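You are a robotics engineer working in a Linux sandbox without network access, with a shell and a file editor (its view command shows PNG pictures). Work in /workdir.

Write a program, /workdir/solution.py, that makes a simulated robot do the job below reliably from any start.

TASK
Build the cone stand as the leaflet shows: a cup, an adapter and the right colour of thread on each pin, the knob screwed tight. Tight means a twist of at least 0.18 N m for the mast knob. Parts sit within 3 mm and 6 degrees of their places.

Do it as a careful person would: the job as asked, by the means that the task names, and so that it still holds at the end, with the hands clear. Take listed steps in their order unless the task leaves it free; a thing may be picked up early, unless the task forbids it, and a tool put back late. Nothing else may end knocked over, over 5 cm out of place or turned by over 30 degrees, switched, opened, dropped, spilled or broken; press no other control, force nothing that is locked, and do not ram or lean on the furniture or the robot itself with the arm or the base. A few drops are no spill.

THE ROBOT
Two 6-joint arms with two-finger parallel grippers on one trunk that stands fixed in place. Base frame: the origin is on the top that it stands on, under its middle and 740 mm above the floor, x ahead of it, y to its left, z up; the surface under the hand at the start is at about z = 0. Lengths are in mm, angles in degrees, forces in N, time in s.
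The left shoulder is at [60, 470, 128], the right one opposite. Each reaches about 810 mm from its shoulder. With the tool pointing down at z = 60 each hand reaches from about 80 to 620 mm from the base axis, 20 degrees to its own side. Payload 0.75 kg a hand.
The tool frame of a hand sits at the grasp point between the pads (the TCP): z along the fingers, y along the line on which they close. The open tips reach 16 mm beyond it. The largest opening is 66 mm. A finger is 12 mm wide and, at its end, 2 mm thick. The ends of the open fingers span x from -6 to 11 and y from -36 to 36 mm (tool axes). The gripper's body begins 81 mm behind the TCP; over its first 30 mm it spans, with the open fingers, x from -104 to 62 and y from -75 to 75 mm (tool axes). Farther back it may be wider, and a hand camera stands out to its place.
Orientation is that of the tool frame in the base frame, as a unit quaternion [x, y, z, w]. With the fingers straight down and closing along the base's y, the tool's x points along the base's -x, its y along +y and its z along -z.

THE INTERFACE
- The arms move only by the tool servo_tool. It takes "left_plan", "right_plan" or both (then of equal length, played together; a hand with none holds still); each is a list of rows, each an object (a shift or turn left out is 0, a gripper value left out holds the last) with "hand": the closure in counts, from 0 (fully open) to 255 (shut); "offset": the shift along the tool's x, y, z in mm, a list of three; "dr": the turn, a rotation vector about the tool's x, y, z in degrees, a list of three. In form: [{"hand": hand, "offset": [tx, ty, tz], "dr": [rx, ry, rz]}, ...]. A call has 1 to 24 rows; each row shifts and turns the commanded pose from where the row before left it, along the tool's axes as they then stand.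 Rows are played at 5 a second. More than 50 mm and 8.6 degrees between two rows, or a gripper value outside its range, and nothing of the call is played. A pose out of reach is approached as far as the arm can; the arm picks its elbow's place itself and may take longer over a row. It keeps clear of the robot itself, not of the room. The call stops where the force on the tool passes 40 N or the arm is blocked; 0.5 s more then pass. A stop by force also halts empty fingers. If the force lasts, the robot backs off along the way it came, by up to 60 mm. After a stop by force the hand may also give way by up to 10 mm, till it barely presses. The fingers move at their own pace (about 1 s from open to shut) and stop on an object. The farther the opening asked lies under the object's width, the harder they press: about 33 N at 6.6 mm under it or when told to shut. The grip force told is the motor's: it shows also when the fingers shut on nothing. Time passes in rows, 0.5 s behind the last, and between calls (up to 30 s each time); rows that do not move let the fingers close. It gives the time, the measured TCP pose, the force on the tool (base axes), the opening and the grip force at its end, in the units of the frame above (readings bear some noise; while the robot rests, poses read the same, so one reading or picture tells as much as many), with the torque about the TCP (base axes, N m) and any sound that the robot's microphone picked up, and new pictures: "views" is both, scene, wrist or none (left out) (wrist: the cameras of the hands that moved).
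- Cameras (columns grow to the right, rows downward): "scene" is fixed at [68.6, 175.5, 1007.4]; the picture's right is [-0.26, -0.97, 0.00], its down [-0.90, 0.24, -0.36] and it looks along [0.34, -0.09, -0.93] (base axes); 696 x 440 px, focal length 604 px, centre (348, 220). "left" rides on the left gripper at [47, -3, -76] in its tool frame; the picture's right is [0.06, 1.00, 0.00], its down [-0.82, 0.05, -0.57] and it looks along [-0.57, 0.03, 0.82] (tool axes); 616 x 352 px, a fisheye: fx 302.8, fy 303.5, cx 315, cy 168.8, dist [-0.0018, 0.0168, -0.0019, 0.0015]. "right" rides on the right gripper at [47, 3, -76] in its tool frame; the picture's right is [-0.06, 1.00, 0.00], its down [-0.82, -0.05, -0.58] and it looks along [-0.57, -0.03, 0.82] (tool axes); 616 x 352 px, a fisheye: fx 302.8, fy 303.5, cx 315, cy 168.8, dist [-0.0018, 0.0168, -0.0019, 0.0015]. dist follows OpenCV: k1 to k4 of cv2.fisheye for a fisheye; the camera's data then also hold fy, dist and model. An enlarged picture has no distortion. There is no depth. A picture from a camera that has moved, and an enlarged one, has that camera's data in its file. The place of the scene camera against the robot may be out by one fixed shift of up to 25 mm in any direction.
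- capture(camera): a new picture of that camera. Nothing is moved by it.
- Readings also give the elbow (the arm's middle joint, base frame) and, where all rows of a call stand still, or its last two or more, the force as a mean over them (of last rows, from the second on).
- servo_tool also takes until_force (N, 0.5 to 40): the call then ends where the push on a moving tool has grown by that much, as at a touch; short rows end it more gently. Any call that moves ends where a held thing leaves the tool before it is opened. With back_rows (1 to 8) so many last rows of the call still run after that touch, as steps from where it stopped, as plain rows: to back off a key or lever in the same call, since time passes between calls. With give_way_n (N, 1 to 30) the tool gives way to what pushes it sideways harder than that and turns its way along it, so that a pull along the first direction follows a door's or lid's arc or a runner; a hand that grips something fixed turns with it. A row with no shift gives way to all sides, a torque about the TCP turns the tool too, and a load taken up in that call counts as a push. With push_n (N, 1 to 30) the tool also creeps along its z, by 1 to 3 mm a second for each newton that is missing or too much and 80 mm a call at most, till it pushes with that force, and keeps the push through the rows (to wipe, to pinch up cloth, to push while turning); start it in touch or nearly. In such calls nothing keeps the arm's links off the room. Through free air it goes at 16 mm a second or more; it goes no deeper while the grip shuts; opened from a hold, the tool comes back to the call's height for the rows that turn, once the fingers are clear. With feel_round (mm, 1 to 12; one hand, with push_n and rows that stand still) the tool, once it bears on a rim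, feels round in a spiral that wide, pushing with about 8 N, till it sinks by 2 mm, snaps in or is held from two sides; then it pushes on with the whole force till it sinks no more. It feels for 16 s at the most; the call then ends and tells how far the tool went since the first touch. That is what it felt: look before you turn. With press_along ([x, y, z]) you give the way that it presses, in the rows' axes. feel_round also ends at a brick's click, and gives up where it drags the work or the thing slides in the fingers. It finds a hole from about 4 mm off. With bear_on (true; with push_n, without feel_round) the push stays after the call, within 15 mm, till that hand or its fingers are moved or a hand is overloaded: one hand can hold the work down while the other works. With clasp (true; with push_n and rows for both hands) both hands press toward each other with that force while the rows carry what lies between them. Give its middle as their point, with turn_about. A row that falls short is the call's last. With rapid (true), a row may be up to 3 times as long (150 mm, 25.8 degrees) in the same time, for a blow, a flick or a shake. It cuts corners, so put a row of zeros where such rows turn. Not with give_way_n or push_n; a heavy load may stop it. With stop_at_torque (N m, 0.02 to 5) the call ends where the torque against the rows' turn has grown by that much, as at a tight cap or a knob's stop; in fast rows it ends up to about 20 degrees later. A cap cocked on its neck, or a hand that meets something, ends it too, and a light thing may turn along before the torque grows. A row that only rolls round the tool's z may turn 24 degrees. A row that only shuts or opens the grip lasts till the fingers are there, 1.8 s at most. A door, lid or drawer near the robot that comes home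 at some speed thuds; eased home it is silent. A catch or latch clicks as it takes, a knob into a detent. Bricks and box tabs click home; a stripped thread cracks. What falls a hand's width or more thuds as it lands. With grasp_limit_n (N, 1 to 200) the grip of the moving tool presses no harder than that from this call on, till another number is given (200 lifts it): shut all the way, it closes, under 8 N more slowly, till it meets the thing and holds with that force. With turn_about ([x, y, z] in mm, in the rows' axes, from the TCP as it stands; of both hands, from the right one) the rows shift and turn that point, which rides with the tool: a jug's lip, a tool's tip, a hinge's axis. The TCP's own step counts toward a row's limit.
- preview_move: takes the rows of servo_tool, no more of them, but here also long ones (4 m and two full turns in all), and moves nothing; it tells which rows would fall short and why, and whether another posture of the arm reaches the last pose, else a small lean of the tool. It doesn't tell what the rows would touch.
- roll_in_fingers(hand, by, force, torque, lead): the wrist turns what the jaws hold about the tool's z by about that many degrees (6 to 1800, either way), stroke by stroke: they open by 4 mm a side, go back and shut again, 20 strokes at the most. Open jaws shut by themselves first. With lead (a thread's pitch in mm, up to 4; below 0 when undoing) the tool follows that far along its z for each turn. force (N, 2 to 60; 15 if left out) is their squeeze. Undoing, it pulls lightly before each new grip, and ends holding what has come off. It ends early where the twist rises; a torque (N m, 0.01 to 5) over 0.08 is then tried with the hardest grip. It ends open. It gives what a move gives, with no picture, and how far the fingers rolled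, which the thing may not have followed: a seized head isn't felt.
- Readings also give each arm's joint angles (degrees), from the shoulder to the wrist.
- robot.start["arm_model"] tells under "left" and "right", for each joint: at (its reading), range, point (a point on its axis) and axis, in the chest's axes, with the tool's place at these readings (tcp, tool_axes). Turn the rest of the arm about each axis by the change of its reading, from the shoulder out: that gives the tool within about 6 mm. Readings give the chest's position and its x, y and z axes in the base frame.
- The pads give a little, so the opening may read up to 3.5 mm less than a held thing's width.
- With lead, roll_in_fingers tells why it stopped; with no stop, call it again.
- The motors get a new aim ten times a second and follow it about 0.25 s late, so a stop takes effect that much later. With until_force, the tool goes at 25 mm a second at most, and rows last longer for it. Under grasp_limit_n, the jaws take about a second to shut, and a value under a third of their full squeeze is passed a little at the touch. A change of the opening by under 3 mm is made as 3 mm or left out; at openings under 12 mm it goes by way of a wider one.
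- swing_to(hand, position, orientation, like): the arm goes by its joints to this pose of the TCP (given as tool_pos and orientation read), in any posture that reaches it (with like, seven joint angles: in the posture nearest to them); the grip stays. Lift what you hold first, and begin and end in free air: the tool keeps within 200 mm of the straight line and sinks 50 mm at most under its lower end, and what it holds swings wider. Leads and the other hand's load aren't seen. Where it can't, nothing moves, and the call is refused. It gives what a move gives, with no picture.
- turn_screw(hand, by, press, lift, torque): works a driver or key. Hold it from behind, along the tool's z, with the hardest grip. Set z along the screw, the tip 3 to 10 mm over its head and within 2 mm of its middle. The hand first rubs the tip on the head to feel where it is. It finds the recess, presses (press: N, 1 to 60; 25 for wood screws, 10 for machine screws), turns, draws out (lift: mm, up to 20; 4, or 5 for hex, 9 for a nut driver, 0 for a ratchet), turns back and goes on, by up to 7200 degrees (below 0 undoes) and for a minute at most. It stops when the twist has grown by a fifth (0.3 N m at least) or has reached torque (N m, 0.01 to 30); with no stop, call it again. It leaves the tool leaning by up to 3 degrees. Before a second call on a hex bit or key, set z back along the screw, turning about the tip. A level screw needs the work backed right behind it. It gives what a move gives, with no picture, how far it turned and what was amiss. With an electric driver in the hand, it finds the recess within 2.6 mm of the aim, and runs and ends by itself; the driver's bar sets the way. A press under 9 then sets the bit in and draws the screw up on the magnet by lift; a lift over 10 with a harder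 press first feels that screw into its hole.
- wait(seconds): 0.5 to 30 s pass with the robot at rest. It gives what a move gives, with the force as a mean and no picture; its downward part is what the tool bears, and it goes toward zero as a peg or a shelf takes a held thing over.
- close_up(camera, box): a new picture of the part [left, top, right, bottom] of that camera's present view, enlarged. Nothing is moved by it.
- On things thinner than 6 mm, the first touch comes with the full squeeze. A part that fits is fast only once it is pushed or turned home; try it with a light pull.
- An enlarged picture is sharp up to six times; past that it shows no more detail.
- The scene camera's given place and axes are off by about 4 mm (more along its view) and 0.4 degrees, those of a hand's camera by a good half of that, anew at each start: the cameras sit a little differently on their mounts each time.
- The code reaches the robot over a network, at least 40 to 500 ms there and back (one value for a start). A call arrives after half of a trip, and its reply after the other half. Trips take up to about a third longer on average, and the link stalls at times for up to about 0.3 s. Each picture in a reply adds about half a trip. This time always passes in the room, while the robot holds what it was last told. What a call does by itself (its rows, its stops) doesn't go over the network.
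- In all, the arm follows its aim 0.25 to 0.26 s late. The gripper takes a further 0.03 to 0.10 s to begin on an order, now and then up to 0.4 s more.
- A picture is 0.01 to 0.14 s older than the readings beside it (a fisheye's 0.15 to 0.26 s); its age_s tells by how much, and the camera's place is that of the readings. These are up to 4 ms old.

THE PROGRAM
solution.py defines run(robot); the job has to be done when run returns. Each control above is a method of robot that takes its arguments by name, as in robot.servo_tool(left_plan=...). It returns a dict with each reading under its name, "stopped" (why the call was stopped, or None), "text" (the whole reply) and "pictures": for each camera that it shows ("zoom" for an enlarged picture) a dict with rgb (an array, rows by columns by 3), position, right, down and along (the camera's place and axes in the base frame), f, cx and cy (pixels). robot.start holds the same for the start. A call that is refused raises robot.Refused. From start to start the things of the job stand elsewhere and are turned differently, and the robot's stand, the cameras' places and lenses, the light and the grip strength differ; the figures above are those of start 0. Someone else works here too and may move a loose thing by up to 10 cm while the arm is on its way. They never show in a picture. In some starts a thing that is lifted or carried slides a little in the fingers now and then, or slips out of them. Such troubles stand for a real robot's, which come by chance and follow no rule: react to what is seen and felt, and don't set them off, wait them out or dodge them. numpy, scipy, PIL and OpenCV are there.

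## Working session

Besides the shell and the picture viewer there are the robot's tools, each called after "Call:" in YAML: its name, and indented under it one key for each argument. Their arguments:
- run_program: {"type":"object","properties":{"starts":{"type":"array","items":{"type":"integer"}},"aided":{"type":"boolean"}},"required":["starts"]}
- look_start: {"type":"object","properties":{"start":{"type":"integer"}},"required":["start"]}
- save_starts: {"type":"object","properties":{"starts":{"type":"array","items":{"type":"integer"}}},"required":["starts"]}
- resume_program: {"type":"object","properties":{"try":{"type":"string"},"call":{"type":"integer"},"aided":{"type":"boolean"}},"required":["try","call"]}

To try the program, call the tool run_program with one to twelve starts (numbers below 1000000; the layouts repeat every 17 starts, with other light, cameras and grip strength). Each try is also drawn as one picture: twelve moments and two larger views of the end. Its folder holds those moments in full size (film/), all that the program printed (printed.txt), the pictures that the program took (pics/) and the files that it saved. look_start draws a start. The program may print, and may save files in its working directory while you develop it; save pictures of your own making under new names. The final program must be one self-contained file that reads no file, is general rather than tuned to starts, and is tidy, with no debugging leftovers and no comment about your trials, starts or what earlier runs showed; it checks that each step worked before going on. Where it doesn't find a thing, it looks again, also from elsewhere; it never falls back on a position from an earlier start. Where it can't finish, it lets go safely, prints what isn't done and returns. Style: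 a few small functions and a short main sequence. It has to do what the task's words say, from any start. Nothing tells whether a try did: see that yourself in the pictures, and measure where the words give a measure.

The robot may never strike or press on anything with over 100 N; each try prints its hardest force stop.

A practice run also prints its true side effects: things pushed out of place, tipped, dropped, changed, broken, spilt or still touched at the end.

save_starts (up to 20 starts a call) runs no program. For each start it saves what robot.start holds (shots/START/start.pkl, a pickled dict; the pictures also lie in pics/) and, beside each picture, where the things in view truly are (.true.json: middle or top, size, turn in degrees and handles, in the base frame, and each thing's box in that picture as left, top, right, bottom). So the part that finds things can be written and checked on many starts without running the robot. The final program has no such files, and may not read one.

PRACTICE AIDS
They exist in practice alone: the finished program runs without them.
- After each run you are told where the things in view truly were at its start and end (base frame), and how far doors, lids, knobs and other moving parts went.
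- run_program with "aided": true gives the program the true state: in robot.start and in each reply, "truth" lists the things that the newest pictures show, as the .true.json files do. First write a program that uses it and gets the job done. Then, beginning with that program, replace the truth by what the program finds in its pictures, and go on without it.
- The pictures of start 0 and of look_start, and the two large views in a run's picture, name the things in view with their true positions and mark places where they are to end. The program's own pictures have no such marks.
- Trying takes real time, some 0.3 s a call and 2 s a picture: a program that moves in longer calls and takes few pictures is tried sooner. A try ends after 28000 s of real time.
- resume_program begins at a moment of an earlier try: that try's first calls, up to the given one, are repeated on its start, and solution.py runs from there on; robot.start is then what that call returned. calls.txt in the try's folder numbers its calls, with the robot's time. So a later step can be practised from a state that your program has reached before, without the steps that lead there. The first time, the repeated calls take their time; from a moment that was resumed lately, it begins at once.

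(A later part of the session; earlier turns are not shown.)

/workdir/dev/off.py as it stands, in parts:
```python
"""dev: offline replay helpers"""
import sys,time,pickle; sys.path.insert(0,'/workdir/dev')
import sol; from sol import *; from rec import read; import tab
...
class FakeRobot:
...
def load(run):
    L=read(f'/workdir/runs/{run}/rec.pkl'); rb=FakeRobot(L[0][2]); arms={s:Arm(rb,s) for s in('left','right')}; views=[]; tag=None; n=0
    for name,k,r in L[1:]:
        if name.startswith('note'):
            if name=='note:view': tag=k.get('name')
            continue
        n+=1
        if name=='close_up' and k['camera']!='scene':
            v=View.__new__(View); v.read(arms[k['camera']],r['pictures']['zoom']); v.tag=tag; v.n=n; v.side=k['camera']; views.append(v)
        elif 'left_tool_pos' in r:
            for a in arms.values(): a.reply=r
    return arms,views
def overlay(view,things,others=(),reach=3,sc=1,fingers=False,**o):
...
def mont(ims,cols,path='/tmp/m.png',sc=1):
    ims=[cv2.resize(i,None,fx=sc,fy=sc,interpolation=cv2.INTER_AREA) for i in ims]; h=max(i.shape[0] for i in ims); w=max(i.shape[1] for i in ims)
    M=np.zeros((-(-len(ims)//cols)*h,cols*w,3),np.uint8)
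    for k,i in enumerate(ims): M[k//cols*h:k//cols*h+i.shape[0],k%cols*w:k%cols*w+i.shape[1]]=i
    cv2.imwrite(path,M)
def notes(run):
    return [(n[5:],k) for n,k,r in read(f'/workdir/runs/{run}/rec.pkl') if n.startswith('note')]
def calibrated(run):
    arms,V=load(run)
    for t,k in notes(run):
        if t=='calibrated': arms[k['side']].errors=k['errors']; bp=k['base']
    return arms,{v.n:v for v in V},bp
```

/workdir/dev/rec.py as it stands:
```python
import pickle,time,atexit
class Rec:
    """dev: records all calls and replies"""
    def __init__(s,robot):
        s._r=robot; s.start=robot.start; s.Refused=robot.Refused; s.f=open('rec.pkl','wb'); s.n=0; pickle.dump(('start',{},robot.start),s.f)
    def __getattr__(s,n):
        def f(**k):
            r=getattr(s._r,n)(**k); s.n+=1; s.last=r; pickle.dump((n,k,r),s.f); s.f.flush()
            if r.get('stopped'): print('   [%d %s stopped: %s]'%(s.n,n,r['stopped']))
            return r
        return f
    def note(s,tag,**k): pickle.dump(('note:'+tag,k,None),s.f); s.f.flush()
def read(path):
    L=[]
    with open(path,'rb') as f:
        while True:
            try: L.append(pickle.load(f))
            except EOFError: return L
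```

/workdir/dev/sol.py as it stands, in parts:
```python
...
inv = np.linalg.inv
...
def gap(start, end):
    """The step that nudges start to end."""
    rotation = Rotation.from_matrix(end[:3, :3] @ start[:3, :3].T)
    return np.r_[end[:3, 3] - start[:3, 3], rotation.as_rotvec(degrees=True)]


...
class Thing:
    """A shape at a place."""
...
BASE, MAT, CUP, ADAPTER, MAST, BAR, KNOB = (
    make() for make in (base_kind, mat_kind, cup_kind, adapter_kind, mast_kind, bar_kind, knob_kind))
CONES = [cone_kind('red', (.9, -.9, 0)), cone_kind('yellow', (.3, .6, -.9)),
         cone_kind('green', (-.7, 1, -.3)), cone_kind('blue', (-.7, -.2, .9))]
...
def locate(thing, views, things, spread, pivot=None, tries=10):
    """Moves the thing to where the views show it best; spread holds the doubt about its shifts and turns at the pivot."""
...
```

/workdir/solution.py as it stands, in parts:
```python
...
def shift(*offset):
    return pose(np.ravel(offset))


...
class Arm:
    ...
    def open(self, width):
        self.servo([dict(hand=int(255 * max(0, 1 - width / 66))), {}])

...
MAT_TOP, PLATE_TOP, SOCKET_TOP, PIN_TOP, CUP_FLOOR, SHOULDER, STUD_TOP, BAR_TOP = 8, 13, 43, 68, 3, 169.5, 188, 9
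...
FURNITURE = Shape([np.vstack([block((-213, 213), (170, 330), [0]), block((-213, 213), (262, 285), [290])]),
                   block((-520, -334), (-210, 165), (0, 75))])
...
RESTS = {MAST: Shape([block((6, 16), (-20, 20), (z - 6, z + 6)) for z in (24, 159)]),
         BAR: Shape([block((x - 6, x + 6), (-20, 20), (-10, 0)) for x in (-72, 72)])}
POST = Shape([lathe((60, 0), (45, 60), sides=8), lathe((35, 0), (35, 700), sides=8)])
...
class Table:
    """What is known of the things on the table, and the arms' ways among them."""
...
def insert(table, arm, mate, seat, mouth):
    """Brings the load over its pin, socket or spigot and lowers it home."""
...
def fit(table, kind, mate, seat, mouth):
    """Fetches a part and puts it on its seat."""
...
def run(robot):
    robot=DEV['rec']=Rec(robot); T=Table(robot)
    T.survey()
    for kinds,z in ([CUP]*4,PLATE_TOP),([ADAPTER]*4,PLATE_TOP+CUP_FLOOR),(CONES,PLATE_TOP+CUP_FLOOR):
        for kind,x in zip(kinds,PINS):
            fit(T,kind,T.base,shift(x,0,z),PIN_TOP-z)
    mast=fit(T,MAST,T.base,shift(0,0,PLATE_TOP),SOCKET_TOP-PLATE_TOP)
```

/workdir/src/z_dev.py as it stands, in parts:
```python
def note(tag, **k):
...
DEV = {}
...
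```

```bash
cd /workdir; grep -v detect runs/012_start0/log.txt | cut -c1-170 | tail -n +18
```

```text
44   fit sight cup score=0.92 tries=2 moved=[-1.22 -0.51  0.08 -0.56  0.32  0.  ]
50 shut miss=[-0.07 -0.48 -0.28 -0.07  0.18 -0.03] width=50.40 force=8.40
54   fit gauge cup score=0.69 tries=10 moved=[-0.12 -0.76  0.26  0.16 -0.93  0.03]
55   fit aim base score=0.93 tries=2 moved=[-0.7  -0.41  0.    0.    0.   -0.05]
59 settled miss=[0.01 0.14 0.02 0.05 0.03 0.03]
60 lowered height=46 miss=[ 0.46 -0.04 -0.34  0.15  0.13 -0.07] force=[0.5 0.5 0.3]
61 lowered height=-1 miss=[-0.12  0.17  1.3  -0.06  0.01  0.17] force=[-0.5  0.1  0.6]
65   fit sight cup score=0.85 tries=2 moved=[ 0.51  0.03 -0.14 -0.02 -0.33  0.  ]
65 fitted kind=cup miss=[ 0.38  0.19  0.17 -0.09 -0.32  0.17]
65 plan kind=cup side=left cost=11.41 grasp=[ -0.   0.  18.   0. 180.   0.] start=[490.32 363.15   8.25   0.54  -1.53  44.99] end=[381.24 208.12  21.     0.     0.   -44.
68   fit sight cup score=0.89 tries=2 moved=[-1.26 -0.62 -0.38 -0.97  1.14  0.  ]
74 shut miss=[-0.71  0.6   0.3   0.18 -0.07  0.04] width=49.20 force=8.70
78   fit gauge cup score=0.78 tries=10 moved=[ 0.18 -0.55 -0.48 -0.16  0.08  0.  ]
79   fit aim base score=0.89 tries=2 moved=[-0.16  0.63  0.    0.    0.   -0.02]
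83 settled miss=[-0.22  0.18  0.21 -0.01 -0.04  0.  ]
84 lowered height=46 miss=[-0.38  0.43 -1.05  0.1   0.05 -0.1 ] force=[-1.1  0.8 -1.4]
85 lowered height=-1 miss=[-0.35  0.04  1.4  -0.01 -0.1   0.19] force=[-0.6  0.   2.8]
89   fit sight cup score=0.86 tries=2 moved=[ 0.83  0.05  0.17 -0.02  0.17  0.  ]
89 fitted kind=cup miss=[ 0.51  0.09  0.57 -0.02  0.07  0.19]
89 plan kind=cup side=left cost=12.41 grasp=[ -0.   0.  18.   0. 180.   0.] start=[489.74 443.73   7.8    0.79  -1.66  74.99] end=[382.26 104.76  21.     0.     0.   -44.
93   fit sight cup score=0.91 tries=2 moved=[-1.9  -1.23 -0.   -1.45  0.63 -0.  ]
98 shut miss=[ 0.44 -0.19  1.62 -0.03 -0.23  0.17] width=48.80 force=9.60
102   fit gauge cup score=0.81 tries=2 moved=[ 0.74 -0.62  0.92 -0.12  2.32  0.  ]
103   fit aim base score=0.91 tries=2 moved=[ 0.78  0.06  0.   -0.   -0.    0.05]
111 settled miss=[-0.48 -0.16  0.06 -0.16  0.19  0.06]
112 lowered height=46 miss=[-0.2  -0.6  -0.47 -0.06 -0.09  0.11] force=[-0.8  0.3  0.3]
113 lowered height=-1 miss=[-0.53  0.23  1.42 -0.18 -0.1   0.14] force=[ 0.2 -0.3 -0.3]
117   fit sight cup score=0.86 tries=2 moved=[ 0.44  0.12 -0.24  0.08 -0.15  0.  ]
117 fitted kind=cup miss=[-0.05  0.28  0.18 -0.1  -0.25  0.14]
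117 plan kind=cup side=left cost=12.45 grasp=[ -0.   0.  18.   0. 180.   0.] start=[407.37 441.96   8.45   0.14  -2.4   74.97] end=[383.82  42.83  21.     0.     0.   -59
121   fit sight cup score=0.90 tries=2 moved=[-1.51 -0.61 -0.41 -1.19  1.52  0.  ]
125 shut miss=[-1.15  0.18 -0.59  0.09  0.19  0.04] width=48.80 force=8.70
129   fit gauge cup score=0.82 tries=2 moved=[-0.17 -0.63  1.   -0.1   3.72  0.01]
130   fit aim base score=0.91 tries=2 moved=[ 0.2  -0.08  0.   -0.    0.    0.01]
138 settled miss=[ 0.25  0.28  0.36  0.12 -0.06  0.2 ]
139 lowered height=46 miss=[-0.16 -0.39  1.93 -0.08  0.05 -0.16] force=[-1.6  2.2 -0.5]
140 lowered height=-1 miss=[-0.91  0.12  3.42 -0.09 -0.03 -0.08] force=[-1.9  2.5  0. ]
144   fit sight cup score=0.90 tries=2 moved=[ 0.65  0.31 -2.26  0.1  -0.04  0.  ]
144 fitted kind=cup miss=[-0.24  0.41  0.16  0.02 -0.07 -0.08]
144 plan kind=adapter side=left cost=8.98 grasp=[ -0.   0.  19.   0. 180.   0.] start=[256.84 365.59   7.88   0.32   0.86 -32.12] end=[381.27 270.73  24.     0.     0.   
147   fit sight adapter score=0.91 tries=2 moved=[-0.96 -0.28  0.73 -0.5  -0.75  0.2 ]
151 shut miss=[-0.66  0.1  -0.55  0.07  0.2  -0.12] width=20.00 force=14.80
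154   fit gauge adapter score=0.87 tries=2 moved=[ 0.09 -0.48  0.03  0.02  0.05  0.07]
155   fit aim base score=0.94 tries=2 moved=[-0.78 -0.46  0.    0.    0.    0.02]
156 settled miss=[-0.22  0.3   0.51 -0.02 -0.    0.  ]
157 lowered height=43 miss=[ 0.33 -0.1  -0.05  0.05  0.01  0.01] force=[-0.5  0.8  0.7]
158 lowered height=-1 miss=[ 0.52 -0.15  1.21  0.26  0.18 -0.19] force=[-1.5  0.9  4.2]
162   fit sight adapter score=0.85 tries=2 moved=[-0.03  0.2   0.49 -0.23 -0.35  0.24]
162 fitted kind=adapter miss=[ 0.42  0.13  0.7   0.02 -0.17  0.06]
162 plan kind=adapter side=left cost=8.45 grasp=[ -0.   0.  19.   0. 180.   0.] start=[325.19 366.13   8.69   0.5    1.01 -45.48] end=[381.23 208.27  24.    -0.     0.   
165   fit sight adapter score=0.91 tries=2 moved=[-1.52 -0.2  -0.31 -0.83 -0.76  0.02]
171 shut miss=[-0.24  0.34 -0.28  0.19  0.17 -0.24] width=21.20 force=15.60
174   fit gauge adapter score=0.85 tries=2 moved=[ 1.05 -0.56 -0.15 -0.3   0.53  0.08]
175   fit aim base score=0.91 tries=2 moved=[ 0.17  0.68  0.    0.   -0.   -0.07]
183 settled miss=[-0.    0.43  0.74  0.25  0.04 -0.14]
184 lowered height=43 miss=[-0.29 -0.14 -0.14 -0.13 -0.16 -0.05] force=[-0.1  0.2 -0.6]
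185 lowered height=-1 miss=[-0.81  0.12  2.   -0.03 -0.15  0.01] force=[-0.4  1.5  0.4]
189   fit sight adapter score=0.89 tries=2 moved=[ 0.54 -0.03 -0.7   0.02 -0.03 -0.12]
189 fitted kind=adapter miss=[-0.22  0.07  0.31 -0.01 -0.18 -0.11]
189 plan kind=adapter side=left cost=8.44 grasp=[ -0.   0.  19.   0. 180.   0.] start=[255.82 435.36   8.6    0.64   1.04   1.05] end=[382.64 104.96  24.     0.     0.   
192   fit sight adapter score=0.91 tries=2 moved=[-1.29 -0.48  0.04 -0.54 -1.04 -0.54]
196 shut miss=[-0.16  0.72  0.06  0.01  0.23  0.06] width=21.20 force=16.10
199   fit gauge adapter score=0.87 tries=2 moved=[ 0.04 -0.68  0.16  0.07  0.33  0.09]
200   fit aim base score=0.90 tries=2 moved=[ 0.95 -0.99  0.   -0.   -0.    0.06]
206 settled miss=[ 0.2   0.32  0.7   0.02  0.02 -0.03]
207 lowered height=43 miss=[ 0.09 -0.49  1.42 -0.19 -0.14 -0.14] force=[-2.   1.4  0.4]
208 lowered height=-1 miss=[-0.06 -0.22  1.21 -0.15 -0.1  -0.2 ] force=[-1.7  1.5 -1.2]
212   fit sight adapter score=0.89 tries=2 moved=[-0.4   1.41  0.03  0.17  0.   -0.07]
212 fitted kind=adapter miss=[-0.42  1.15  0.24  0.03 -0.1  -0.27]
212 plan kind=adapter side=left cost=8.56 grasp=[ -0.   0.  19.   0. 180.   0.] start=[324.24 436.19   8.15   0.18  -0.3    2.18] end=[384.4   41.98  24.     0.     0.   
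215   fit sight adapter score=0.91 tries=2 moved=[-1.61 -0.74  0.15 -0.14  0.32  0.22]
223 shut miss=[ 0.44 -0.62  0.26 -0.13 -0.3  -0.21] width=21.20 force=12.40
226   fit gauge adapter score=0.66 tries=10 moved=[ 0.42 -0.59  0.04  0.05  0.29 -0.04]
227   fit aim base score=0.93 tries=2 moved=[-0.43  0.4  -0.   -0.    0.   -0.01]
235 settled miss=[ 0.71 -0.45  0.62 -0.07 -0.07 -0.  ]
236 lowered height=43 miss=[ 0.44 -0.92  2.35 -0.19 -0.26 -0.01] force=[-0.6  0.8  1. ]
237 lowered height=-1 miss=[ 0.59 -1.32  3.48 -0.37 -0.26 -0.08] force=[ 0.6 -1.4 -1.1]
241   fit sight adapter score=0.89 tries=2 moved=[-0.6   2.16 -2.15  0.27  0.12  0.12]
241 fitted kind=adapter miss=[ 0.09  0.71  0.33 -0.1  -0.14  0.05]
241 plan kind=red cone side=right cost=8.55 grasp=[   7.07    0.     47.07   -0.   -135.     -0.  ] start=[ 511.27 -185.48   21.81   66.86  -78.82   57.93] end=[270.   0.
245   fit sight red cone score=0.83 tries=2 moved=[ 0.73 -2.23 -0.9  -2.55  0.97 -1.69]
252 shut miss=[ 0.12  1.23  0.58  0.1  -0.02  0.25] width=35.20 force=13.00
256   fit gauge red cone score=0.88 tries=2 moved=[-1.33  1.49  0.24 -0.24 -0.35 -0.17]
262   fit sight red cone score=0.91 tries=2 moved=[ 0.98  0.08 -1.09 -0.59 -0.03  0.13]
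266 plan kind=red cone side=left cost=0.01 grasp=[ -0.   0.  50.   0. 180.   0.] start=[271.72   2.29   6.58   0.19   0.29 -61.29] end=[381.19 270.36  24.     0.     0.  
269   fit sight red cone score=0.91 tries=2 moved=[-0.51  1.08  1.88 -0.27 -0.26 -0.36]
273 shut miss=[ 1.14 -0.53  1.66 -0.35 -0.4  -0.18] width=35.20 force=12.50
276   fit gauge red cone score=0.89 tries=2 moved=[ 0.52 -0.59 -0.38 -0.03 -0.24  0.15]
277   fit aim base score=0.94 tries=2 moved=[-0.58 -0.11  0.    0.    0.    0.01]
282 settled miss=[ 0.01  0.19 -0.02 -0.1  -0.08 -0.1 ]
283 lowered height=43 miss=[-0.01  0.65  0.71  0.15  0.1  -0.2 ] force=[ 0.7 -0.4 -0.7]
284 lowered height=-1 miss=[ 0.31 -1.17  1.65  0.04 -0.19  0.04] force=[-0.3  0.9 -0.3]
288   fit sight red cone score=0.91 tries=2 moved=[ 0.17  0.36  0.39 -0.07  0.1  -0.12]
288 fitted kind=red cone miss=[ 0.65 -0.78  1.04 -0.03 -0.09 -0.08]
288 plan kind=yellow cone side=left cost=2.32 grasp=[ -3.42   0.    49.4    0.   160.     0.  ] start=[442.31 -33.97   7.81  -0.    -0.23 -61.19] end=[381.35 208.26  24. 
291   fit sight yellow cone score=0.89 tries=2 moved=[-0.42  0.92  0.78 -0.07  0.07 -0.7 ]
295 shut miss=[ 0.9  -1.15  2.77 -0.35 -0.39 -0.05] width=35.00 force=12.30
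298   fit gauge yellow cone score=0.88 tries=2 moved=[ 0.74 -0.57 -0.32 -0.14  0.42 -0.22]
299   fit aim base score=0.96 tries=2 moved=[-0.12 -0.04  0.    0.    0.   -0.06]
307 settled miss=[-0.06 -0.73 -1.03 -0.14 -0.07 -0.28]
308 lowered height=43 miss=[ 1.14 -0.65 -0.27  0.09 -0.29 -0.09] force=[ 0.2  0.  -0.3]
309 lowered height=-1 miss=[ 1.26 -0.87  1.84  0.05 -0.26  0.16] force=[-1.7  0.9  2.5]
313   fit sight yellow cone score=0.89 tries=2 moved=[-0.2   0.59 -0.1  -0.08  0.17 -0.62]
313 fitted kind=yellow cone miss=[ 1.3  -0.24  0.75 -0.03 -0.09 -0.45]
313 plan kind=green cone side=left cost=3.27 grasp=[ -5.     0.    48.66   0.   150.     0.  ] start=[ 377.8  -111.19    8.21    1.25    0.66  -71.67] end=[382.45 104.22 
316   fit sight green cone score=0.84 tries=2 moved=[ 0.04 -1.29  0.07 -1.25  0.1  -0.7 ]
321 shut miss=[ 0.08 -0.92 -1.38 -0.16  0.07 -0.06] width=35.60 force=16.10
324   fit gauge green cone score=0.76 tries=10 moved=[ 0.33 -0.65 -0.3  -0.06  0.41 -0.07]
325   fit aim base score=0.93 tries=2 moved=[ 0.27  0.23 -0.    0.    0.   -0.01]
332 settled miss=[ 0.12 -0.12 -0.23 -0.08 -0.02  0.08]
333 lowered height=43 miss=[-1.48  0.23 -0.43 -0.17  0.16 -0.07] force=[ 0.1 -0.5 -0.4]
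334 lowered height=-1 miss=[ 0.17 -0.23  1.55 -0.26 -0.26  0.08] force=[ 0.  -0.2  0.9]
338   fit sight green cone score=0.88 tries=2 moved=[ 0.92 -0.21 -0.11  0.39  0.27 -0.14]
338 fitted kind=green cone miss=[ 1.31 -0.66  0.47  0.13  0.01 -0.06]
338 plan kind=blue cone side=left cost=1.08 grasp=[ -1.74   0.    49.85   0.   170.     0.  ] start=[375.18 -47.58   8.68  -0.12  -0.33 -56.27] end=[383.4   42.46  24.   
341   fit sight blue cone score=0.88 tries=2 moved=[ 0.12 -1.35 -0.3   0.26  0.11 -0.43]
345 shut miss=[ 0.45 -1.68  2.83 -0.28 -0.17  0.12] width=33.60 force=15.80
348   fit gauge blue cone score=0.84 tries=2 moved=[-1.2  -0.51 -0.29  0.05 -0.07 -0.35]
349   fit aim base score=0.90 tries=2 moved=[ 0.63 -0.09 -0.    0.    0.    0.07]
354 settled miss=[-0.1  -0.05  0.75 -0.05 -0.13  0.08]
355 lowered height=43 miss=[ 0.34 -0.95  1.66 -0.43 -0.31  0.06] force=[ 1.2 -1.4 -0.1]
356 lowered height=-1 miss=[ 0.02 -0.66  2.61 -0.33 -0.19  0.09] force=[ 0.5 -1.1 -1. ]
360   fit sight blue cone score=0.89 tries=2 moved=[ 0.58  0.02 -1.22  0.37  0.14 -0.29]
360 fitted kind=blue cone miss=[ 0.77 -0.94  0.4   0.03 -0.04 -0.2 ]
360 plan kind=mast side=left cost=14.73 grasp=[ -6.93   0.    56.     0.   120.     0.  ] start=[272.55 245.33  23.8   72.33  64.07 -63.76] end=[382.76 156.36  21.     0.
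363   fit sight mast score=0.82 tries=2 moved=[ 0.15  0.27 -1.26 -0.65 -0.8   0.12]
367 shut miss=[-0.29  0.05 -0.56  0.12  0.02 -0.14] width=11.00 force=32.60
371   fit gauge mast score=0.68 tries=10 moved=[ 1.03 -0.01 -1.83 -0.4   2.22  0.18]
372   fit aim base score=0.73 tries=10 moved=[-1.4  -0.07 -0.    0.    0.   -0.31]
378 settled miss=[-0.17 -0.27 -0.54 -0.09 -0.04  0.09]
379 lowered height=21 miss=[ 0.35 -0.61  0.01  0.05  0.15  0.  ] force=[ 2.  -1.  -1.2]
380 lowered height=-1 miss=[ 0.99 -0.47  3.89 -0.29 -0.19 -0.  ] force=[-0.2  0.7  1.9]
384   fit sight mast score=0.79 tries=10 moved=[-3.4   0.24 -2.44  0.36  1.44 -0.22]
384 fitted kind=mast miss=[-2.22 -0.51  0.48  0.07  1.25 -0.22]
```

View /workdir/runs/012_start0/film.png

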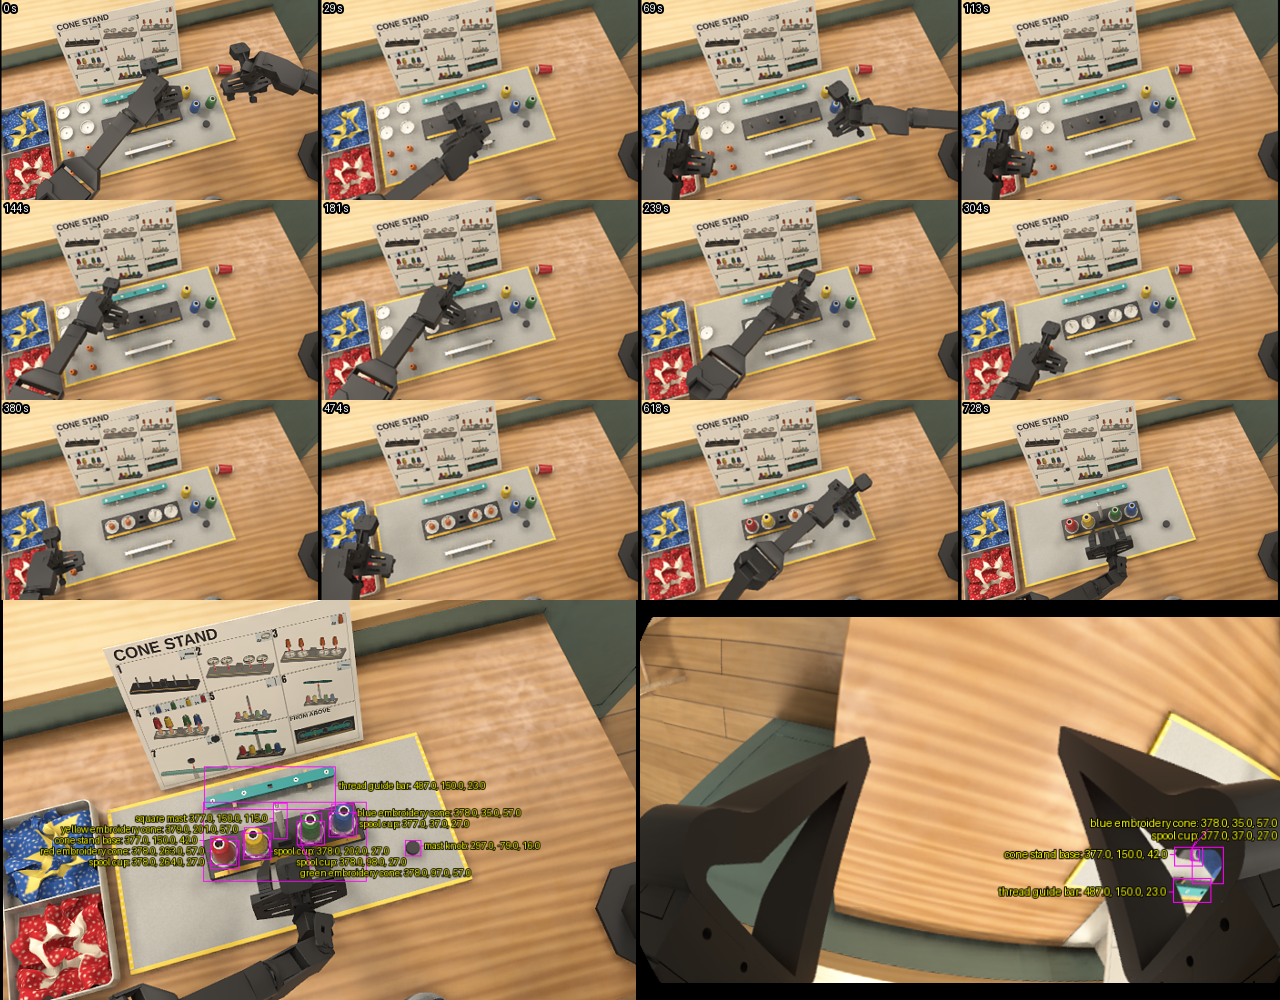

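```bash
cd /workdir; ls -la --time-style=full-iso runs/012_start0/ | cut -c24-; ls -la --time-style=full-iso solution.py; tail -5 runs/012_start0/calls.txt | cut -c1-200; df -h /workdir | tail -1; du -sh runs
```

```text
nt     4096 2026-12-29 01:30:31.612716405 +0000 .
nt     4096 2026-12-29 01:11:21.412680842 +0000 ..
nt     8531 1970-01-01 00:00:00.000000000 +0000 calls.txt
nt     4096 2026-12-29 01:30:31.408716399 +0000 film
nt  1749951 1970-01-01 00:00:00.000000000 +0000 film.png
nt    18267 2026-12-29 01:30:09.442560645 +0000 log.txt
nt     4096 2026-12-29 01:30:09.103632708 +0000 pics
nt        0 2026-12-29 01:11:21.690383866 +0000 printed.txt
nt 86002482 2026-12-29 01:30:09.436715720 +0000 rec.pkl
nt    51811 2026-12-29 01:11:21.420521251 +0000 solution.py
-rw-r--r-- 1 agent agent 51811 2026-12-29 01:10:57.913644126 +0000 solution.py
380 722.7 s servo_tool
381 723.9 s servo_tool
382 726.3 s servo_tool
383 727.9 s servo_tool
384 728.0 s close_up
/dev/vda        252G  2.2G   79G   3% /
744M	runs
```

```bash
cd /workdir; python3 - <<'E'
import os,glob
for run in ('012_start0','010_start0','010_start6','010_start15'):
    fs=sorted(glob.glob(f'runs/{run}/pics/*zoom.png')); t0=os.path.getmtime(f'runs/{run}/solution.py')
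    print(run,t0%100000,[(f[-12:-9],int(os.path.getmtime(f)-t0)) for f in fs][::1 if run[:3]=='012' else 5])
E
nproc; free -g | head -2; ps aux --sort=-%cpu | head -5 | cut -c1-200; sed -n '36,70p' runs/012_start0/calls.txt
```

```text
012_start0 6681.420521259308 [('006', -1798506681), ('009', -1798506681), ('011', -1798506681), ('015', -1798506681), ('019', -1798506681), ('023', -1798506681), ('026', -1798506681), ('028', -1798506681), ('032', -1798506681), ('036', -1798506681), ('039', -1798506681), ('041', -1798506681), ('044', -1798506681), ('047', -1798506681), ('049', -1798506681), ('052', -1798506681), ('057', -1798506681), ('070', -1798506681), ('071', -1798506681), ('083', -1798506681), ('087', -1798506681), ('098', -1798506681), ('099', -1798506681), ('111', -1798506681), ('116', -1798506681), ('126', -1798506681), ('127', -1798506681), ('143', -1798506681), ('148', -1798506681), ('157', -1798506681), ('158', -1798506681), ('173', -1798506681), ('176', -1798506681), ('184', -1798506681), ('185', -1798506681), ('193', -1798506681), ('196', -1798506681), ('206', -1798506681), ('207', -1798506681), ('222', -1798506681), ('226', -1798506681), ('233', -1798506681), ('234', -1798506681), ('247', -1798506681), ('251', -1798506681), ('262', -1798506681), ('263', -1798506681), ('278', -1798506681), ('283', -1798506681), ('295', -1798506681), ('301', -1798506681), ('305', -1798506681), ('309', -1798506681), ('316', -1798506681), ('317', -1798506681), ('329', -1798506681), ('332', -1798506681), ('339', -1798506681), ('340', -1798506681), ('355', -1798506681), ('358', -1798506681), ('367', -1798506681), ('368', -1798506681), ('381', -1798506681), ('384', -1798506681), ('392', -1798506681), ('393', -1798506681), ('404', -1798506681), ('408', -1798506681), ('416', -1798506681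), ('417', -1798506681), ('430', -1798506681)]
010_start0 5871.507045030594 [('006', -1798505871), ('023', -1798505871), ('039', -1798505871), ('052', -1798505871)]
010_start6 5871.578776359558 [('006', -1798505871), ('023', -1798505871), ('039', -1798505871), ('052', -1798505871)]
010_start15 5871.471729516983 [('006', -1798505871), ('023', -1798505871), ('039', -1798505871), ('052', -1798505871)]
2
               total        used        free      shared  buff/cache   available
Mem:               3           0           3           0           0           3
USER       PID %CPU %MEM    VSZ   RSS TTY      STAT START   TIME COMMAND
root         1  0.3  0.3  65012 12960 ?        S<Ll Dec28   0:19 /process_api --firecracker-init --addr 0.0.0.0:2024 --max-ws-buffer-size 32768 --block-local-connections --log-vsock-port 5002 --contro
root      2578  0.2  0.0      0     0 ?        I    01:30   0:00 [kworker/0:2-cgroup_pidlist_destroy]
root      1677  0.2  0.0      0     0 ?        I    00:30   0:07 [kdamond.0]
36 83.5 s close_up
37 88.2 s servo_tool
38 88.3 s close_up
39 92.8 s servo_tool
40 92.9 s close_up
41 112.8 s servo_tool
42 117.1 s servo_tool
43 118.1 s servo_tool
44 118.2 s close_up
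45 119.3 s servo_tool
46 122.4 s servo_tool
47 123.8 s servo_tool
48 125.2 s servo_tool
49 126.6 s servo_tool
50 129.0 s servo_tool
51 131.2 s servo_tool
52 136.9 s servo_tool
53 137.7 s servo_tool
54 137.8 s close_up
55 138.1 s close_up
56 140.0 s servo_tool
57 141.3 s servo_tool
58 142.8 s servo_tool
59 144.2 s servo_tool
60 146.4 s servo_tool
61 149.2 s servo_tool
62 150.4 s servo_tool
63 152.8 s servo_tool
64 153.8 s servo_tool
65 153.9 s close_up
66 159.9 s servo_tool
67 160.9 s servo_tool
68 161.0 s close_up
69 162.1 s servo_tool
70 165.1 s servo_tool
```

```bash
cd /workdir; cat >> dev/off.py <<'E'
KINDS={k.name:k for k in [BASE,MAT,CUP,ADAPTER,MAST,BAR,KNOB]+CONES}
def fits(run):
    """recorded fits: dicts with live views and things"""
    arms,V,bp=calibrated(run); out=[]
    for t,k in notes(run):
        if t=='fit':
            k=dict(k); k['n']=k['views'][-1]; k['views']=[V[n] for n in k['views']]; k['things']=[Thing(KINDS[n],p) for n,p in k['things']]; k['run']=run; out.append(k)
    return out
def refit(k,**o):
    t=Thing(KINDS[k['kind']],k['start']); s=locate(t,k['views'],k['things'],o.pop('spread',k['spread']),k['pivot'],**o); return t,s
def show(k,t=None,**o):
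    t=t or Thing(KINDS[k['kind']],k['end']); im=overlay(k['views'][-1],[t],k['things'],**o)
    cv2.putText(im,k['run'],(60,16),0,.5,(255,0,255),1); return im
E
cat > dev/sf.py <<'E'
"""sf.py run n n n: overlays of recorded fits, refitted with the present code"""
from off import *
F=fits(sys.argv[1]); ims=[]
for n in sys.argv[2:]:
    for k in F:
        if k['n']==int(n):
            t,s=refit(k); print(n,k['kind'],k['why'],'was %.2f now %.2f'%(k['score'],s),gap(inv(k['pivot'])@k['start'],inv(k['pivot'])@t.pose)); ims.append(show(k,t))
mont(ims,2 if len(ims)<5 else 3,sc=1 if len(ims)<5 else .8)
E
cd dev; python3 sf.py 012_start0 363 371 372 384
```

```text
363 mast sight was 0.82 now 0.82 [ 0.14  0.26 -1.23 -0.64 -0.79  0.13]
371 mast gauge was 0.68 now 0.68 [ 1.03 -0.01 -1.83 -0.4   2.22  0.18]
372 base aim was 0.73 now 0.73 [-1.4  -0.07 -0.    0.    0.   -0.31]
384 mast sight was 0.79 now 0.79 [-3.4   0.24 -2.44  0.36  1.44 -0.22]
```

View /tmp/m.png

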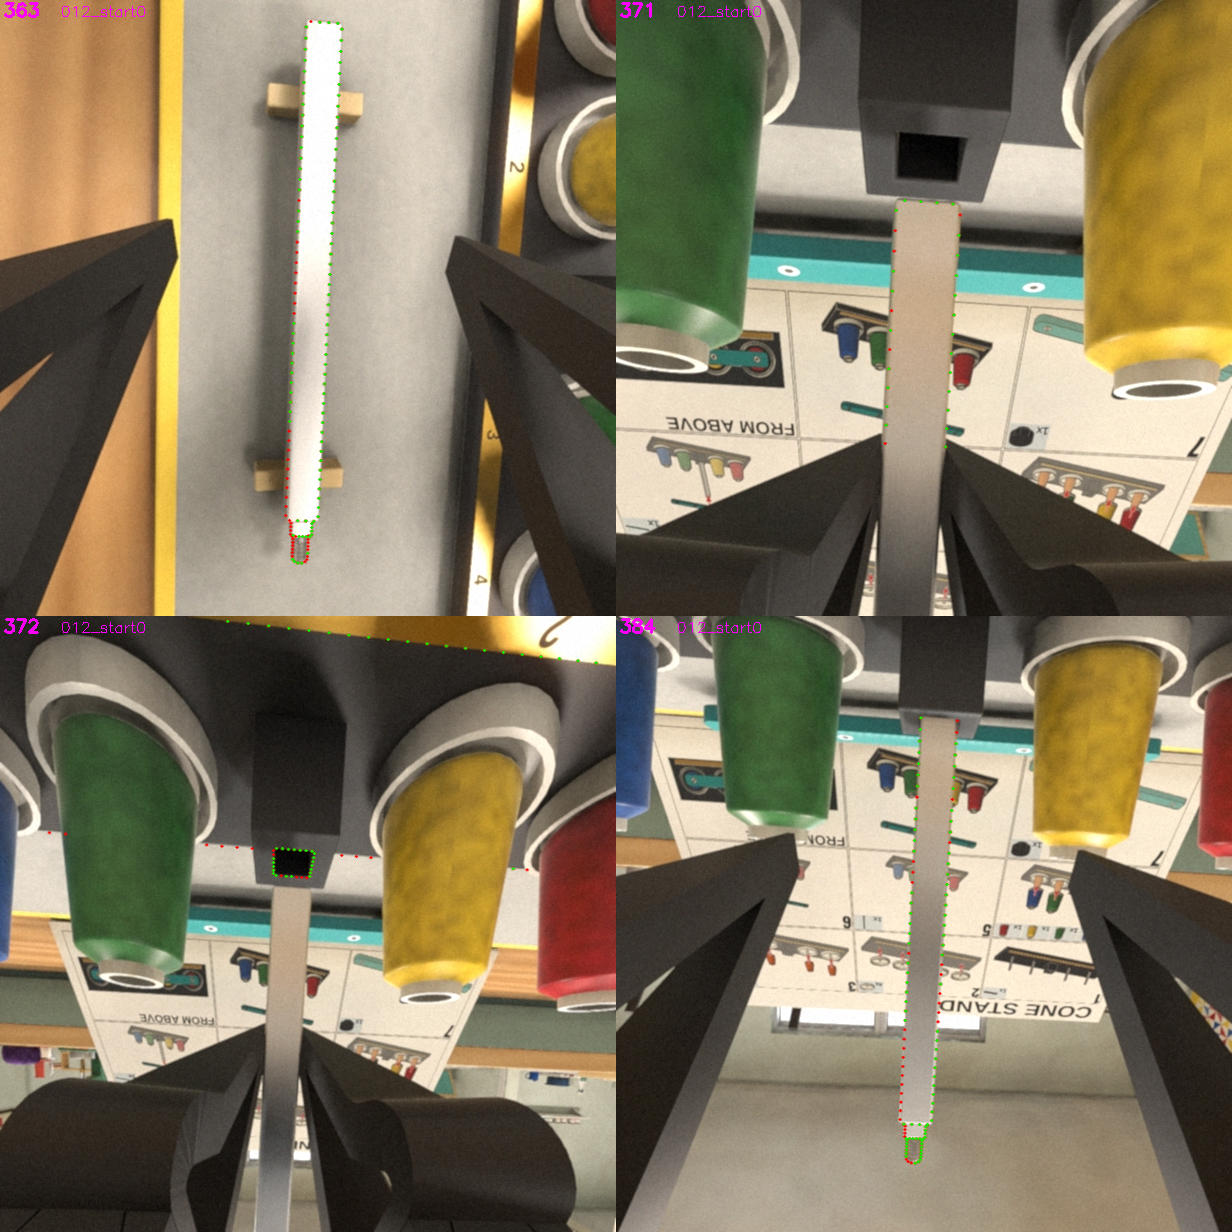

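```bash
cd /workdir; cat >> src/z_dev.py <<'E'

def snap(T):
    import pickle
    if DEV.get('rec'):
        nm = lambda t: t.shape.name if hasattr(t.shape, 'name') else 'post' if t.shape is POST else 'furniture' if t.shape is FURNITURE else 'rest ' + [k.name for k in RESTS if RESTS[k] is t.shape][0]
        arm = lambda a: dict(errors=a.errors, lag=a.lag, lag_cov=a.lag_cov, aim=a.aim, reply={k: v for k, v in a.reply.items() if k != 'pictures'}, held=a.held, load=a.load and nm(a.load))
        pickle.dump(dict(left=arm(T.left), right=arm(T.right), working=T.working.side, **{k: [(nm(t), t.pose) for t in getattr(T, k)] for k in ('fixtures', 'loose', 'fitted')}),
                    open(DEV.get('dir', '.') + '/snap_%d.pkl' % DEV['rec'].n, 'wb'))
        note('snap', fitted=len(T.fitted))

def resumed(robot, run, n):
    import pickle
    robot.start = pickle.load(open(f'/workdir/runs/{run}/rec.pkl', 'rb'))[2]
    S, T = pickle.load(open(f'/workdir/runs/{run}/snap_{n}.pkl', 'rb')), Table(robot)
    K = {k.name: k for k in [BASE, MAT, CUP, ADAPTER, MAST, BAR, KNOB] + CONES} | {'post': POST, 'furniture': FURNITURE} | {'rest ' + k.name: v for k, v in RESTS.items()}
    for k in 'fixtures', 'loose', 'fitted':
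        setattr(T, k, [Thing(K[a], p) for a, p in S[k]])
    T.mat, T.base, T.working = T.fixtures[2], T.fixtures[3], getattr(T, S['working'])
    for a in T.left, T.right:
        a.__dict__.update(S[a.side]); a.load = a.load and Thing(K[a.load], np.eye(4))
        if DEV.get('rec'): note('calibrated', side=a.side, errors=a.errors, base=T.base.pose)
    if DEV.get('rec'): DEV['rec'].note('start', start=robot.start); DEV['rec'].n = n
    return T
E
python3 - <<'E'
p='/workdir/dev/rec.py'; s=open(p).read()
s=s.replace("r=getattr(s._r,n)(**k); s.n+=1;","t=time.time(); r=getattr(s._r,n)(**k); r['wall']=time.time()-t; r['cpu']=time.process_time(); s.n+=1; r['n']=s.n;")
s=s.replace("if r.get('stopped'): print('   [%d %s stopped: %s]'%(s.n,n,r['stopped']))","if r.get('stopped'): open('log.txt','a').write('%d   [%s stopped: %s]\\n'%(s.n,n,r['stopped']))")
open(p,'w').write(s)
p='/workdir/dev/off.py'; s=open(p).read()
s=s.replace("rb=FakeRobot(L[0][2]);","rb=FakeRobot(([k['start'] for n,k,r in L if n=='note:start']+[L[0][2]])[0]);")
s=s.replace("        n+=1\n","        n=r.get('n',n+1)\n")
open(p,'w').write(s)
E
cat > dev/replay.py <<'E'
import sys,os; sys.path.insert(0,'/workdir/dev')
from rec import read
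run=sys.argv[1]; L=[x for x in read(f'/workdir/runs/{run}/rec.pkl') if not x[0].startswith('note')]
src=open(f'/workdir/runs/{run}/solution.py').read()+open('/workdir/src/z_dev.py').read()
src=src.replace("    mast=fit(T,MAST,T.base,shift(0,0,PLATE_TOP),SOCKET_TOP-PLATE_TOP)\n","    snap(T); mast=fit(T,MAST,T.base,shift(0,0,PLATE_TOP),SOCKET_TOP-PLATE_TOP); snap(T)\n")
os.makedirs('/tmp/rp',exist_ok=True); os.chdir('/tmp/rp'); G={}; exec(src,G); G['DEV']['dir']=f'/workdir/runs/{run}'
class R:
    start=L[0][2]; Refused=Exception; i=0
    def __getattr__(s,n):
        def f(**k):
            R.i+=1; assert L[R.i][0]==n; return L[R.i][2]
        return f
import time; t=time.process_time(); G['run'](R()); print('cpu',time.process_time()-t)
E
time python3 dev/replay.py 012_start0; ls runs/012_start0
```

```text
calls.txt
film
film.png
log.txt
pics
printed.txt
rec.pkl
solution.pyTraceback (most recent call last):
  File "/workdir/dev/replay.py", line 13, in <module>
    import time; t=time.process_time(); G['run'](R()); print('cpu',time.process_time()-t)
                                        ~~~~~~~~^^^^^
  File "<string>", line 1018, in run
  File "<string>", line 981, in fit
  File "<string>", line 796, in find
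  File "<string>", line 708, in look
  File "<string>", line 483, in __init__
  File "/workdir/dev/rec.py", line 8, in f
    t=time.time(); r=getattr(s._r,n)(**k); r['wall']=time.time()-t; r['cpu']=time.process_time(); s.n+=1; r['n']=s.n; s.last=r; pickle.dump((n,k,r),s.f); s.f.flush()
                     ~~~~~~~~~~~~~~~^^^^^
  File "/workdir/dev/replay.py", line 11, in f
    R.i+=1; assert L[R.i][0]==n; return L[R.i][2]
                   ^^^^^^^^^^^^
AssertionError

real	0m35.900s
user	0m49.700s
sys	0m0.276s
```

```bash
cd /workdir; python3 - <<'E'
p='dev/replay.py'; s=open(p).read()
s=s.replace("            R.i+=1; assert L[R.i][0]==n; return L[R.i][2]\n","""            if n=='close_up':
                while L[R.i+1][0]!=n: R.i+=1; print('skip',R.i)
            if L[R.i+1][0]==n: R.i+=1
            else: print('repeat',R.i,n); G['DEV']['rec'].n-=1
            return L[R.i][2]
""")
open(p,'w').write(s)
E
python3 dev/replay.py 012_start0 2>&1 | tail -20; ls runs/012_start0; diff <(cut -c1-150 /tmp/rp/log.txt | tail -n 200 | grep -v snap | tail -n 12) <(cut -c1-150 runs/012_start0/log.txt | tail -n 12)
```

```text
skip 315
skip 319
skip 320
skip 321
skip 322
skip 323
Traceback (most recent call last):
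  File "/workdir/dev/replay.py", line 17, in <module>
    import time; t=time.process_time(); G['run'](R()); print('cpu',time.process_time()-t)
                                        ~~~~~~~~^^^^^
  File "<string>", line 1018, in run
  File "<string>", line 988, in fit
  File "<string>", line 880, in pick
Trouble: the green cone is not where it was
calls.txt
film
film.png
log.txt
pics
printed.txt
rec.pkl
solution.py
1,12c1,12
< 291   fit sight yellow cone score=0.89 tries=2 moved=[-0.43  0.92  0.79 -0.08  0.07 -0.68]
< 295 shut miss=[ 0.91 -1.16  2.76 -0.35 -0.39 -0.05] width=35.00 force=12.30
< 298   fit gauge yellow cone score=0.88 tries=2 moved=[ 0.74 -0.56 -0.32 -0.14  0.42 -0.23]
< 299   fit aim base score=0.96 tries=2 moved=[-0.12 -0.04  0.    0.    0.   -0.06]
< 307 settled miss=[-0.07 -0.72 -1.02 -0.14 -0.08 -0.27]
< 308 lowered height=43 miss=[ 1.13 -0.65 -0.27  0.09 -0.3  -0.09] force=[ 0.2  0.  -0.3]
< 309 lowered height=-1 miss=[ 1.25 -0.87  1.85  0.04 -0.27  0.16] force=[-1.7  0.9  2.5]
< 313   fit sight yellow cone score=0.89 tries=2 moved=[-0.21  0.6  -0.1  -0.07  0.18 -0.62]
< 313 fitted kind=yellow cone miss=[ 1.3  -0.23  0.76 -0.02 -0.09 -0.46]
< 315 detect kind=green cone place=[ 377. -117.] scores=[0.84 0.08 0.03 0.07 0.09 0.07 0.05 0.33 0.15] middle=[ 377.85 -112.64   41.83]
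< 315 plan kind=green cone side=left cost=3.28 grasp=[ -5.     0.    48.66   0.   150.     0.  ] start=[ 377.88 -112.57    8.13    0.14    0.04  -82.08]
< 318   fit sight green cone score=0.00 tries=10 moved=[0. 0. 0. 0. 0. 0.]
---
> 360   fit sight blue cone score=0.89 tries=2 moved=[ 0.58  0.02 -1.22  0.37  0.14 -0.29]
> 360 fitted kind=blue cone miss=[ 0.77 -0.94  0.4   0.03 -0.04 -0.2 ]
> 360 plan kind=mast side=left cost=14.73 grasp=[ -6.93   0.    56.     0.   120.     0.  ] start=[272.55 245.33  23.8   72.33  64.07 -63.76] end=[382.7
> 363   fit sight mast score=0.82 tries=2 moved=[ 0.15  0.27 -1.26 -0.65 -0.8   0.12]
> 367 shut miss=[-0.29  0.05 -0.56  0.12  0.02 -0.14] width=11.00 force=32.60
> 371   fit gauge mast score=0.68 tries=10 moved=[ 1.03 -0.01 -1.83 -0.4   2.22  0.18]
> 372   fit aim base score=0.73 tries=10 moved=[-1.4  -0.07 -0.    0.    0.   -0.31]
> 378 settled miss=[-0.17 -0.27 -0.54 -0.09 -0.04  0.09]
> 379 lowered height=21 miss=[ 0.35 -0.61  0.01  0.05  0.15  0.  ] force=[ 2.  -1.  -1.2]
> 380 lowered height=-1 miss=[ 0.99 -0.47  3.89 -0.29 -0.19 -0.  ] force=[-0.2  0.7  1.9]
> 384   fit sight mast score=0.79 tries=10 moved=[-3.4   0.24 -2.44  0.36  1.44 -0.22]
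> 384 fitted kind=mast miss=[-2.22 -0.51  0.48  0.07  1.25 -0.22]
```

```bash
cd /workdir; grep "detect kind=green" /tmp/rp/log.txt | cut -c1-170 | tail -7; echo; grep "detect kind=green" runs/012_start0/log.txt | cut -c1-170; grep -E "calibrated" /tmp/rp/log.txt runs/012_start0/log.txt | cut -c1-250 | tail -4
cat > dev/mk.py <<'E'
from off import *
run='012_start0'; L=read(f'/workdir/runs/{run}/rec.pkl'); arms,V,bp=calibrated(run); N=notes(run)
F=[k for t,k in N if t=='fit']; base=[k for k in F if k['kind']=='base'][-1]['end']; last=F[-1]; th=dict(last['things'])
fitted=[(n,p) for n,p in last['things'] if n not in('mat','base','bar','knob')]+[('mast',last['end'])]
mast0=[k for k in F if k['kind']=='mast'][0]['end']
S=dict(working='left',fixtures=[('post',np.eye(4)),('furniture',th['mat']),('mat',th['mat']),('base',base),('rest mast',mast0),('rest bar',th['bar'])],loose=[('bar',th['bar']),('knob',th['knob'])],fitted=fitted)
for s,a in arms.items(): S[s]=dict(errors=a.errors,aim=None,reply={k:v for k,v in a.reply.items() if k!='pictures'})
print([n for n,p in fitted]); pickle.dump(S,open(f'/workdir/runs/{run}/snap_384.pkl','wb'))
E
cd dev; python3 mk.py
```

```text
40 detect kind=green cone place=[ 80. -15.] scores=[0.12 0.12 0.07 0.25 0.06 0.02 0.04 0.22 0.07] middle=[ 53.38 -11.26  21.17]
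40 detect kind=green cone place=[ 380. -111.] scores=[0.62 0.2  0.24 0.18 0.22 0.23 0.23 0.19 0.19] middle=[ 377.68 -111.98   41.95]
40 detect kind=green cone place=[698. 480.] scores=[0.   0.04 0.22 0.04 0.1  0.13 0.21 0.04 0.  ] middle=[712.97 462.39  18.98]
40 detect kind=green cone place=[242. 405.] scores=[0.22 0.05 0.16 0.33 0.24 0.17 0.09 0.17 0.16] middle=[239.83 395.97  22.24]
40 detect kind=green cone place=[287. 447.] scores=[0.22 0.27 0.15 0.27 0.11 0.31 0.17 0.22 0.17] middle=[295.7  447.36  26.48]
40 detect kind=green cone place=[ 80. -15.] scores=[0.12 0.12 0.07 0.25 0.06 0.02 0.04 0.22 0.07] middle=[ 53.38 -11.26  21.17]
315 detect kind=green cone place=[ 377. -117.] scores=[0.84 0.08 0.03 0.07 0.09 0.07 0.05 0.33 0.15] middle=[ 377.85 -112.64   41.83]

40 detect kind=green cone place=[ 380. -111.] scores=[0.62 0.21 0.26 0.2  0.22 0.22 0.22 0.2  0.18] middle=[ 377.69 -111.96   41.9 ]
40 detect kind=green cone place=[698. 480.] scores=[0.   0.04 0.22 0.04 0.1  0.13 0.21 0.04 0.  ] middle=[712.97 462.39  18.98]
40 detect kind=green cone place=[242. 405.] scores=[0.21 0.04 0.14 0.33 0.21 0.18 0.08 0.17 0.16] middle=[239.77 396.03  22.17]
40 detect kind=green cone place=[287. 447.] scores=[0.22 0.26 0.14 0.27 0.15 0.31 0.17 0.21 0.17] middle=[295.75 447.51  26.17]
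40 detect kind=green cone place=[ 80. -15.] scores=[0.13 0.12 0.07 0.25 0.06 0.02 0.05 0.22 0.1 ] middle=[ 53.31 -11.34  21.17]
/tmp/rp/log.txt:25 calibrated side=left score=0.94 errors=[ 0.   -0.    1.22  0.04  0.05  0.02  0.12 -0.03  0.37 -2.77 -0.79 -2.02  2.87 -0.33  0.23 -0.32 -0.2   0.03] base=[382.55 156.53   8.     0.     0.   -89.29]
/tmp/rp/log.txt:40 calibrated side=right score=0.94 errors=[ 9.94  1.74  2.17 -0.09 -0.15  0.04  0.28  0.04  0.18  0.27 -0.67  0.64  2.57  3.09 -1.31  0.11  0.06 -0.02] base=[382.55 156.53   8.     0.     0.   -89.29]
runs/012_start0/log.txt:25 calibrated side=left score=0.94 errors=[ 0.   -0.    1.22  0.04  0.05  0.02  0.12 -0.03  0.37 -2.77 -0.79 -2.02  2.87 -0.33  0.23 -0.32 -0.2   0.03] base=[382.55 156.53   8.     0.     0.   -89.29]
runs/012_start0/log.txt:40 calibrated side=right score=0.94 errors=[ 9.94  1.74  2.17 -0.09 -0.15  0.04  0.28  0.04  0.18  0.27 -0.67  0.64  2.57  3.09 -1.31  0.11  0.06 -0.02] base=[382.55 156.53   8.     0.     0.   -89.29]Traceback (most recent call last):
  File "/workdir/dev/mk.py", line 6, in <module>
    S=dict(working='left',fixtures=[('post',np.eye(4)),('furniture',th['mat']),('mat',th['mat']),('base',base),('rest mast',mast0),('rest bar',th['bar'])],loose=[('bar',th['bar']),('knob',th['knob'])],fitted=fitted)
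                                                                                                                                                                                            ~~^^^^^^^^
KeyError: 'knob'
```

```bash
cd /workdir; grep -E "kind=knob|found" runs/012_start0/log.txt | cut -c1-170
```

```text
40 detect kind=knob place=[305. -75.] scores=[0.61 0.33 0.37 0.32 0.34 0.39 0.43 0.35 0.36] middle=[306.09 -73.71  15.18]
40 detect kind=knob place=[464. 339.] scores=[0.14 0.29 0.24 0.2  0.19 0.22 0.2  0.2  0.17] middle=[468.63 348.97  19.  ]
40 detect kind=knob place=[509. 483.] scores=[0.42 0.48 0.39 0.52 0.41 0.49 0.27 0.53 0.38] middle=[508.16 486.84  15.17]
40 detect kind=knob place=[473. 483.] scores=[0.38 0.38 0.43 0.45 0.45 0.44 0.51 0.43 0.34] middle=[473.35 483.63  14.67]
40 detect kind=knob place=[389. 480.] scores=[0.4  0.27 0.42 0.32 0.39 0.2  0.29 0.35 0.39] middle=[391.83 486.85  12.27]
40 found kind=bar middle=[492.46 157.95  23.01] z=[ 0.02 -0.    1.  ]
40 found kind=mast middle=[272.99 151.48  23.85] z=[ 0. -1.  0.]
40 found kind=cup middle=[408.26 362.    13.63] z=[-0.01 -0.01  1.  ]
40 found kind=cup middle=[490.21 363.05  13.74] z=[-0.02 -0.02  1.  ]
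40 found kind=cup middle=[489.66 443.59  13.3 ] z=[-0.01 -0.03  1.  ]
40 found kind=cup middle=[407.2  441.82  13.95] z=[-0.03 -0.03  1.  ]
40 found kind=red cone middle=[ 505.3  -218.38   17.64] z=[-0.18 -0.98 -0.12]
40 found kind=yellow cone middle=[442.19 -33.91  41.51] z=[-0.  0.  1.]
40 found kind=green cone middle=[ 377.69 -111.96   41.9 ] z=[-0.   -0.02  1.  ]
40 found kind=blue cone middle=[375.04 -47.43  42.38] z=[-0.  0.  1.]
40 found kind=adapter middle=[257.15 365.34  25.88] z=[ 0.01 -0.01  1.  ]
40 found kind=adapter middle=[325.5  365.79  26.69] z=[ 0.01 -0.01  1.  ]
40 found kind=adapter middle=[256.23 435.09  26.59] z=[ 0.02 -0.01  1.  ]
40 found kind=adapter middle=[324.23 436.05  26.15] z=[-0.01 -0.    1.  ]
```

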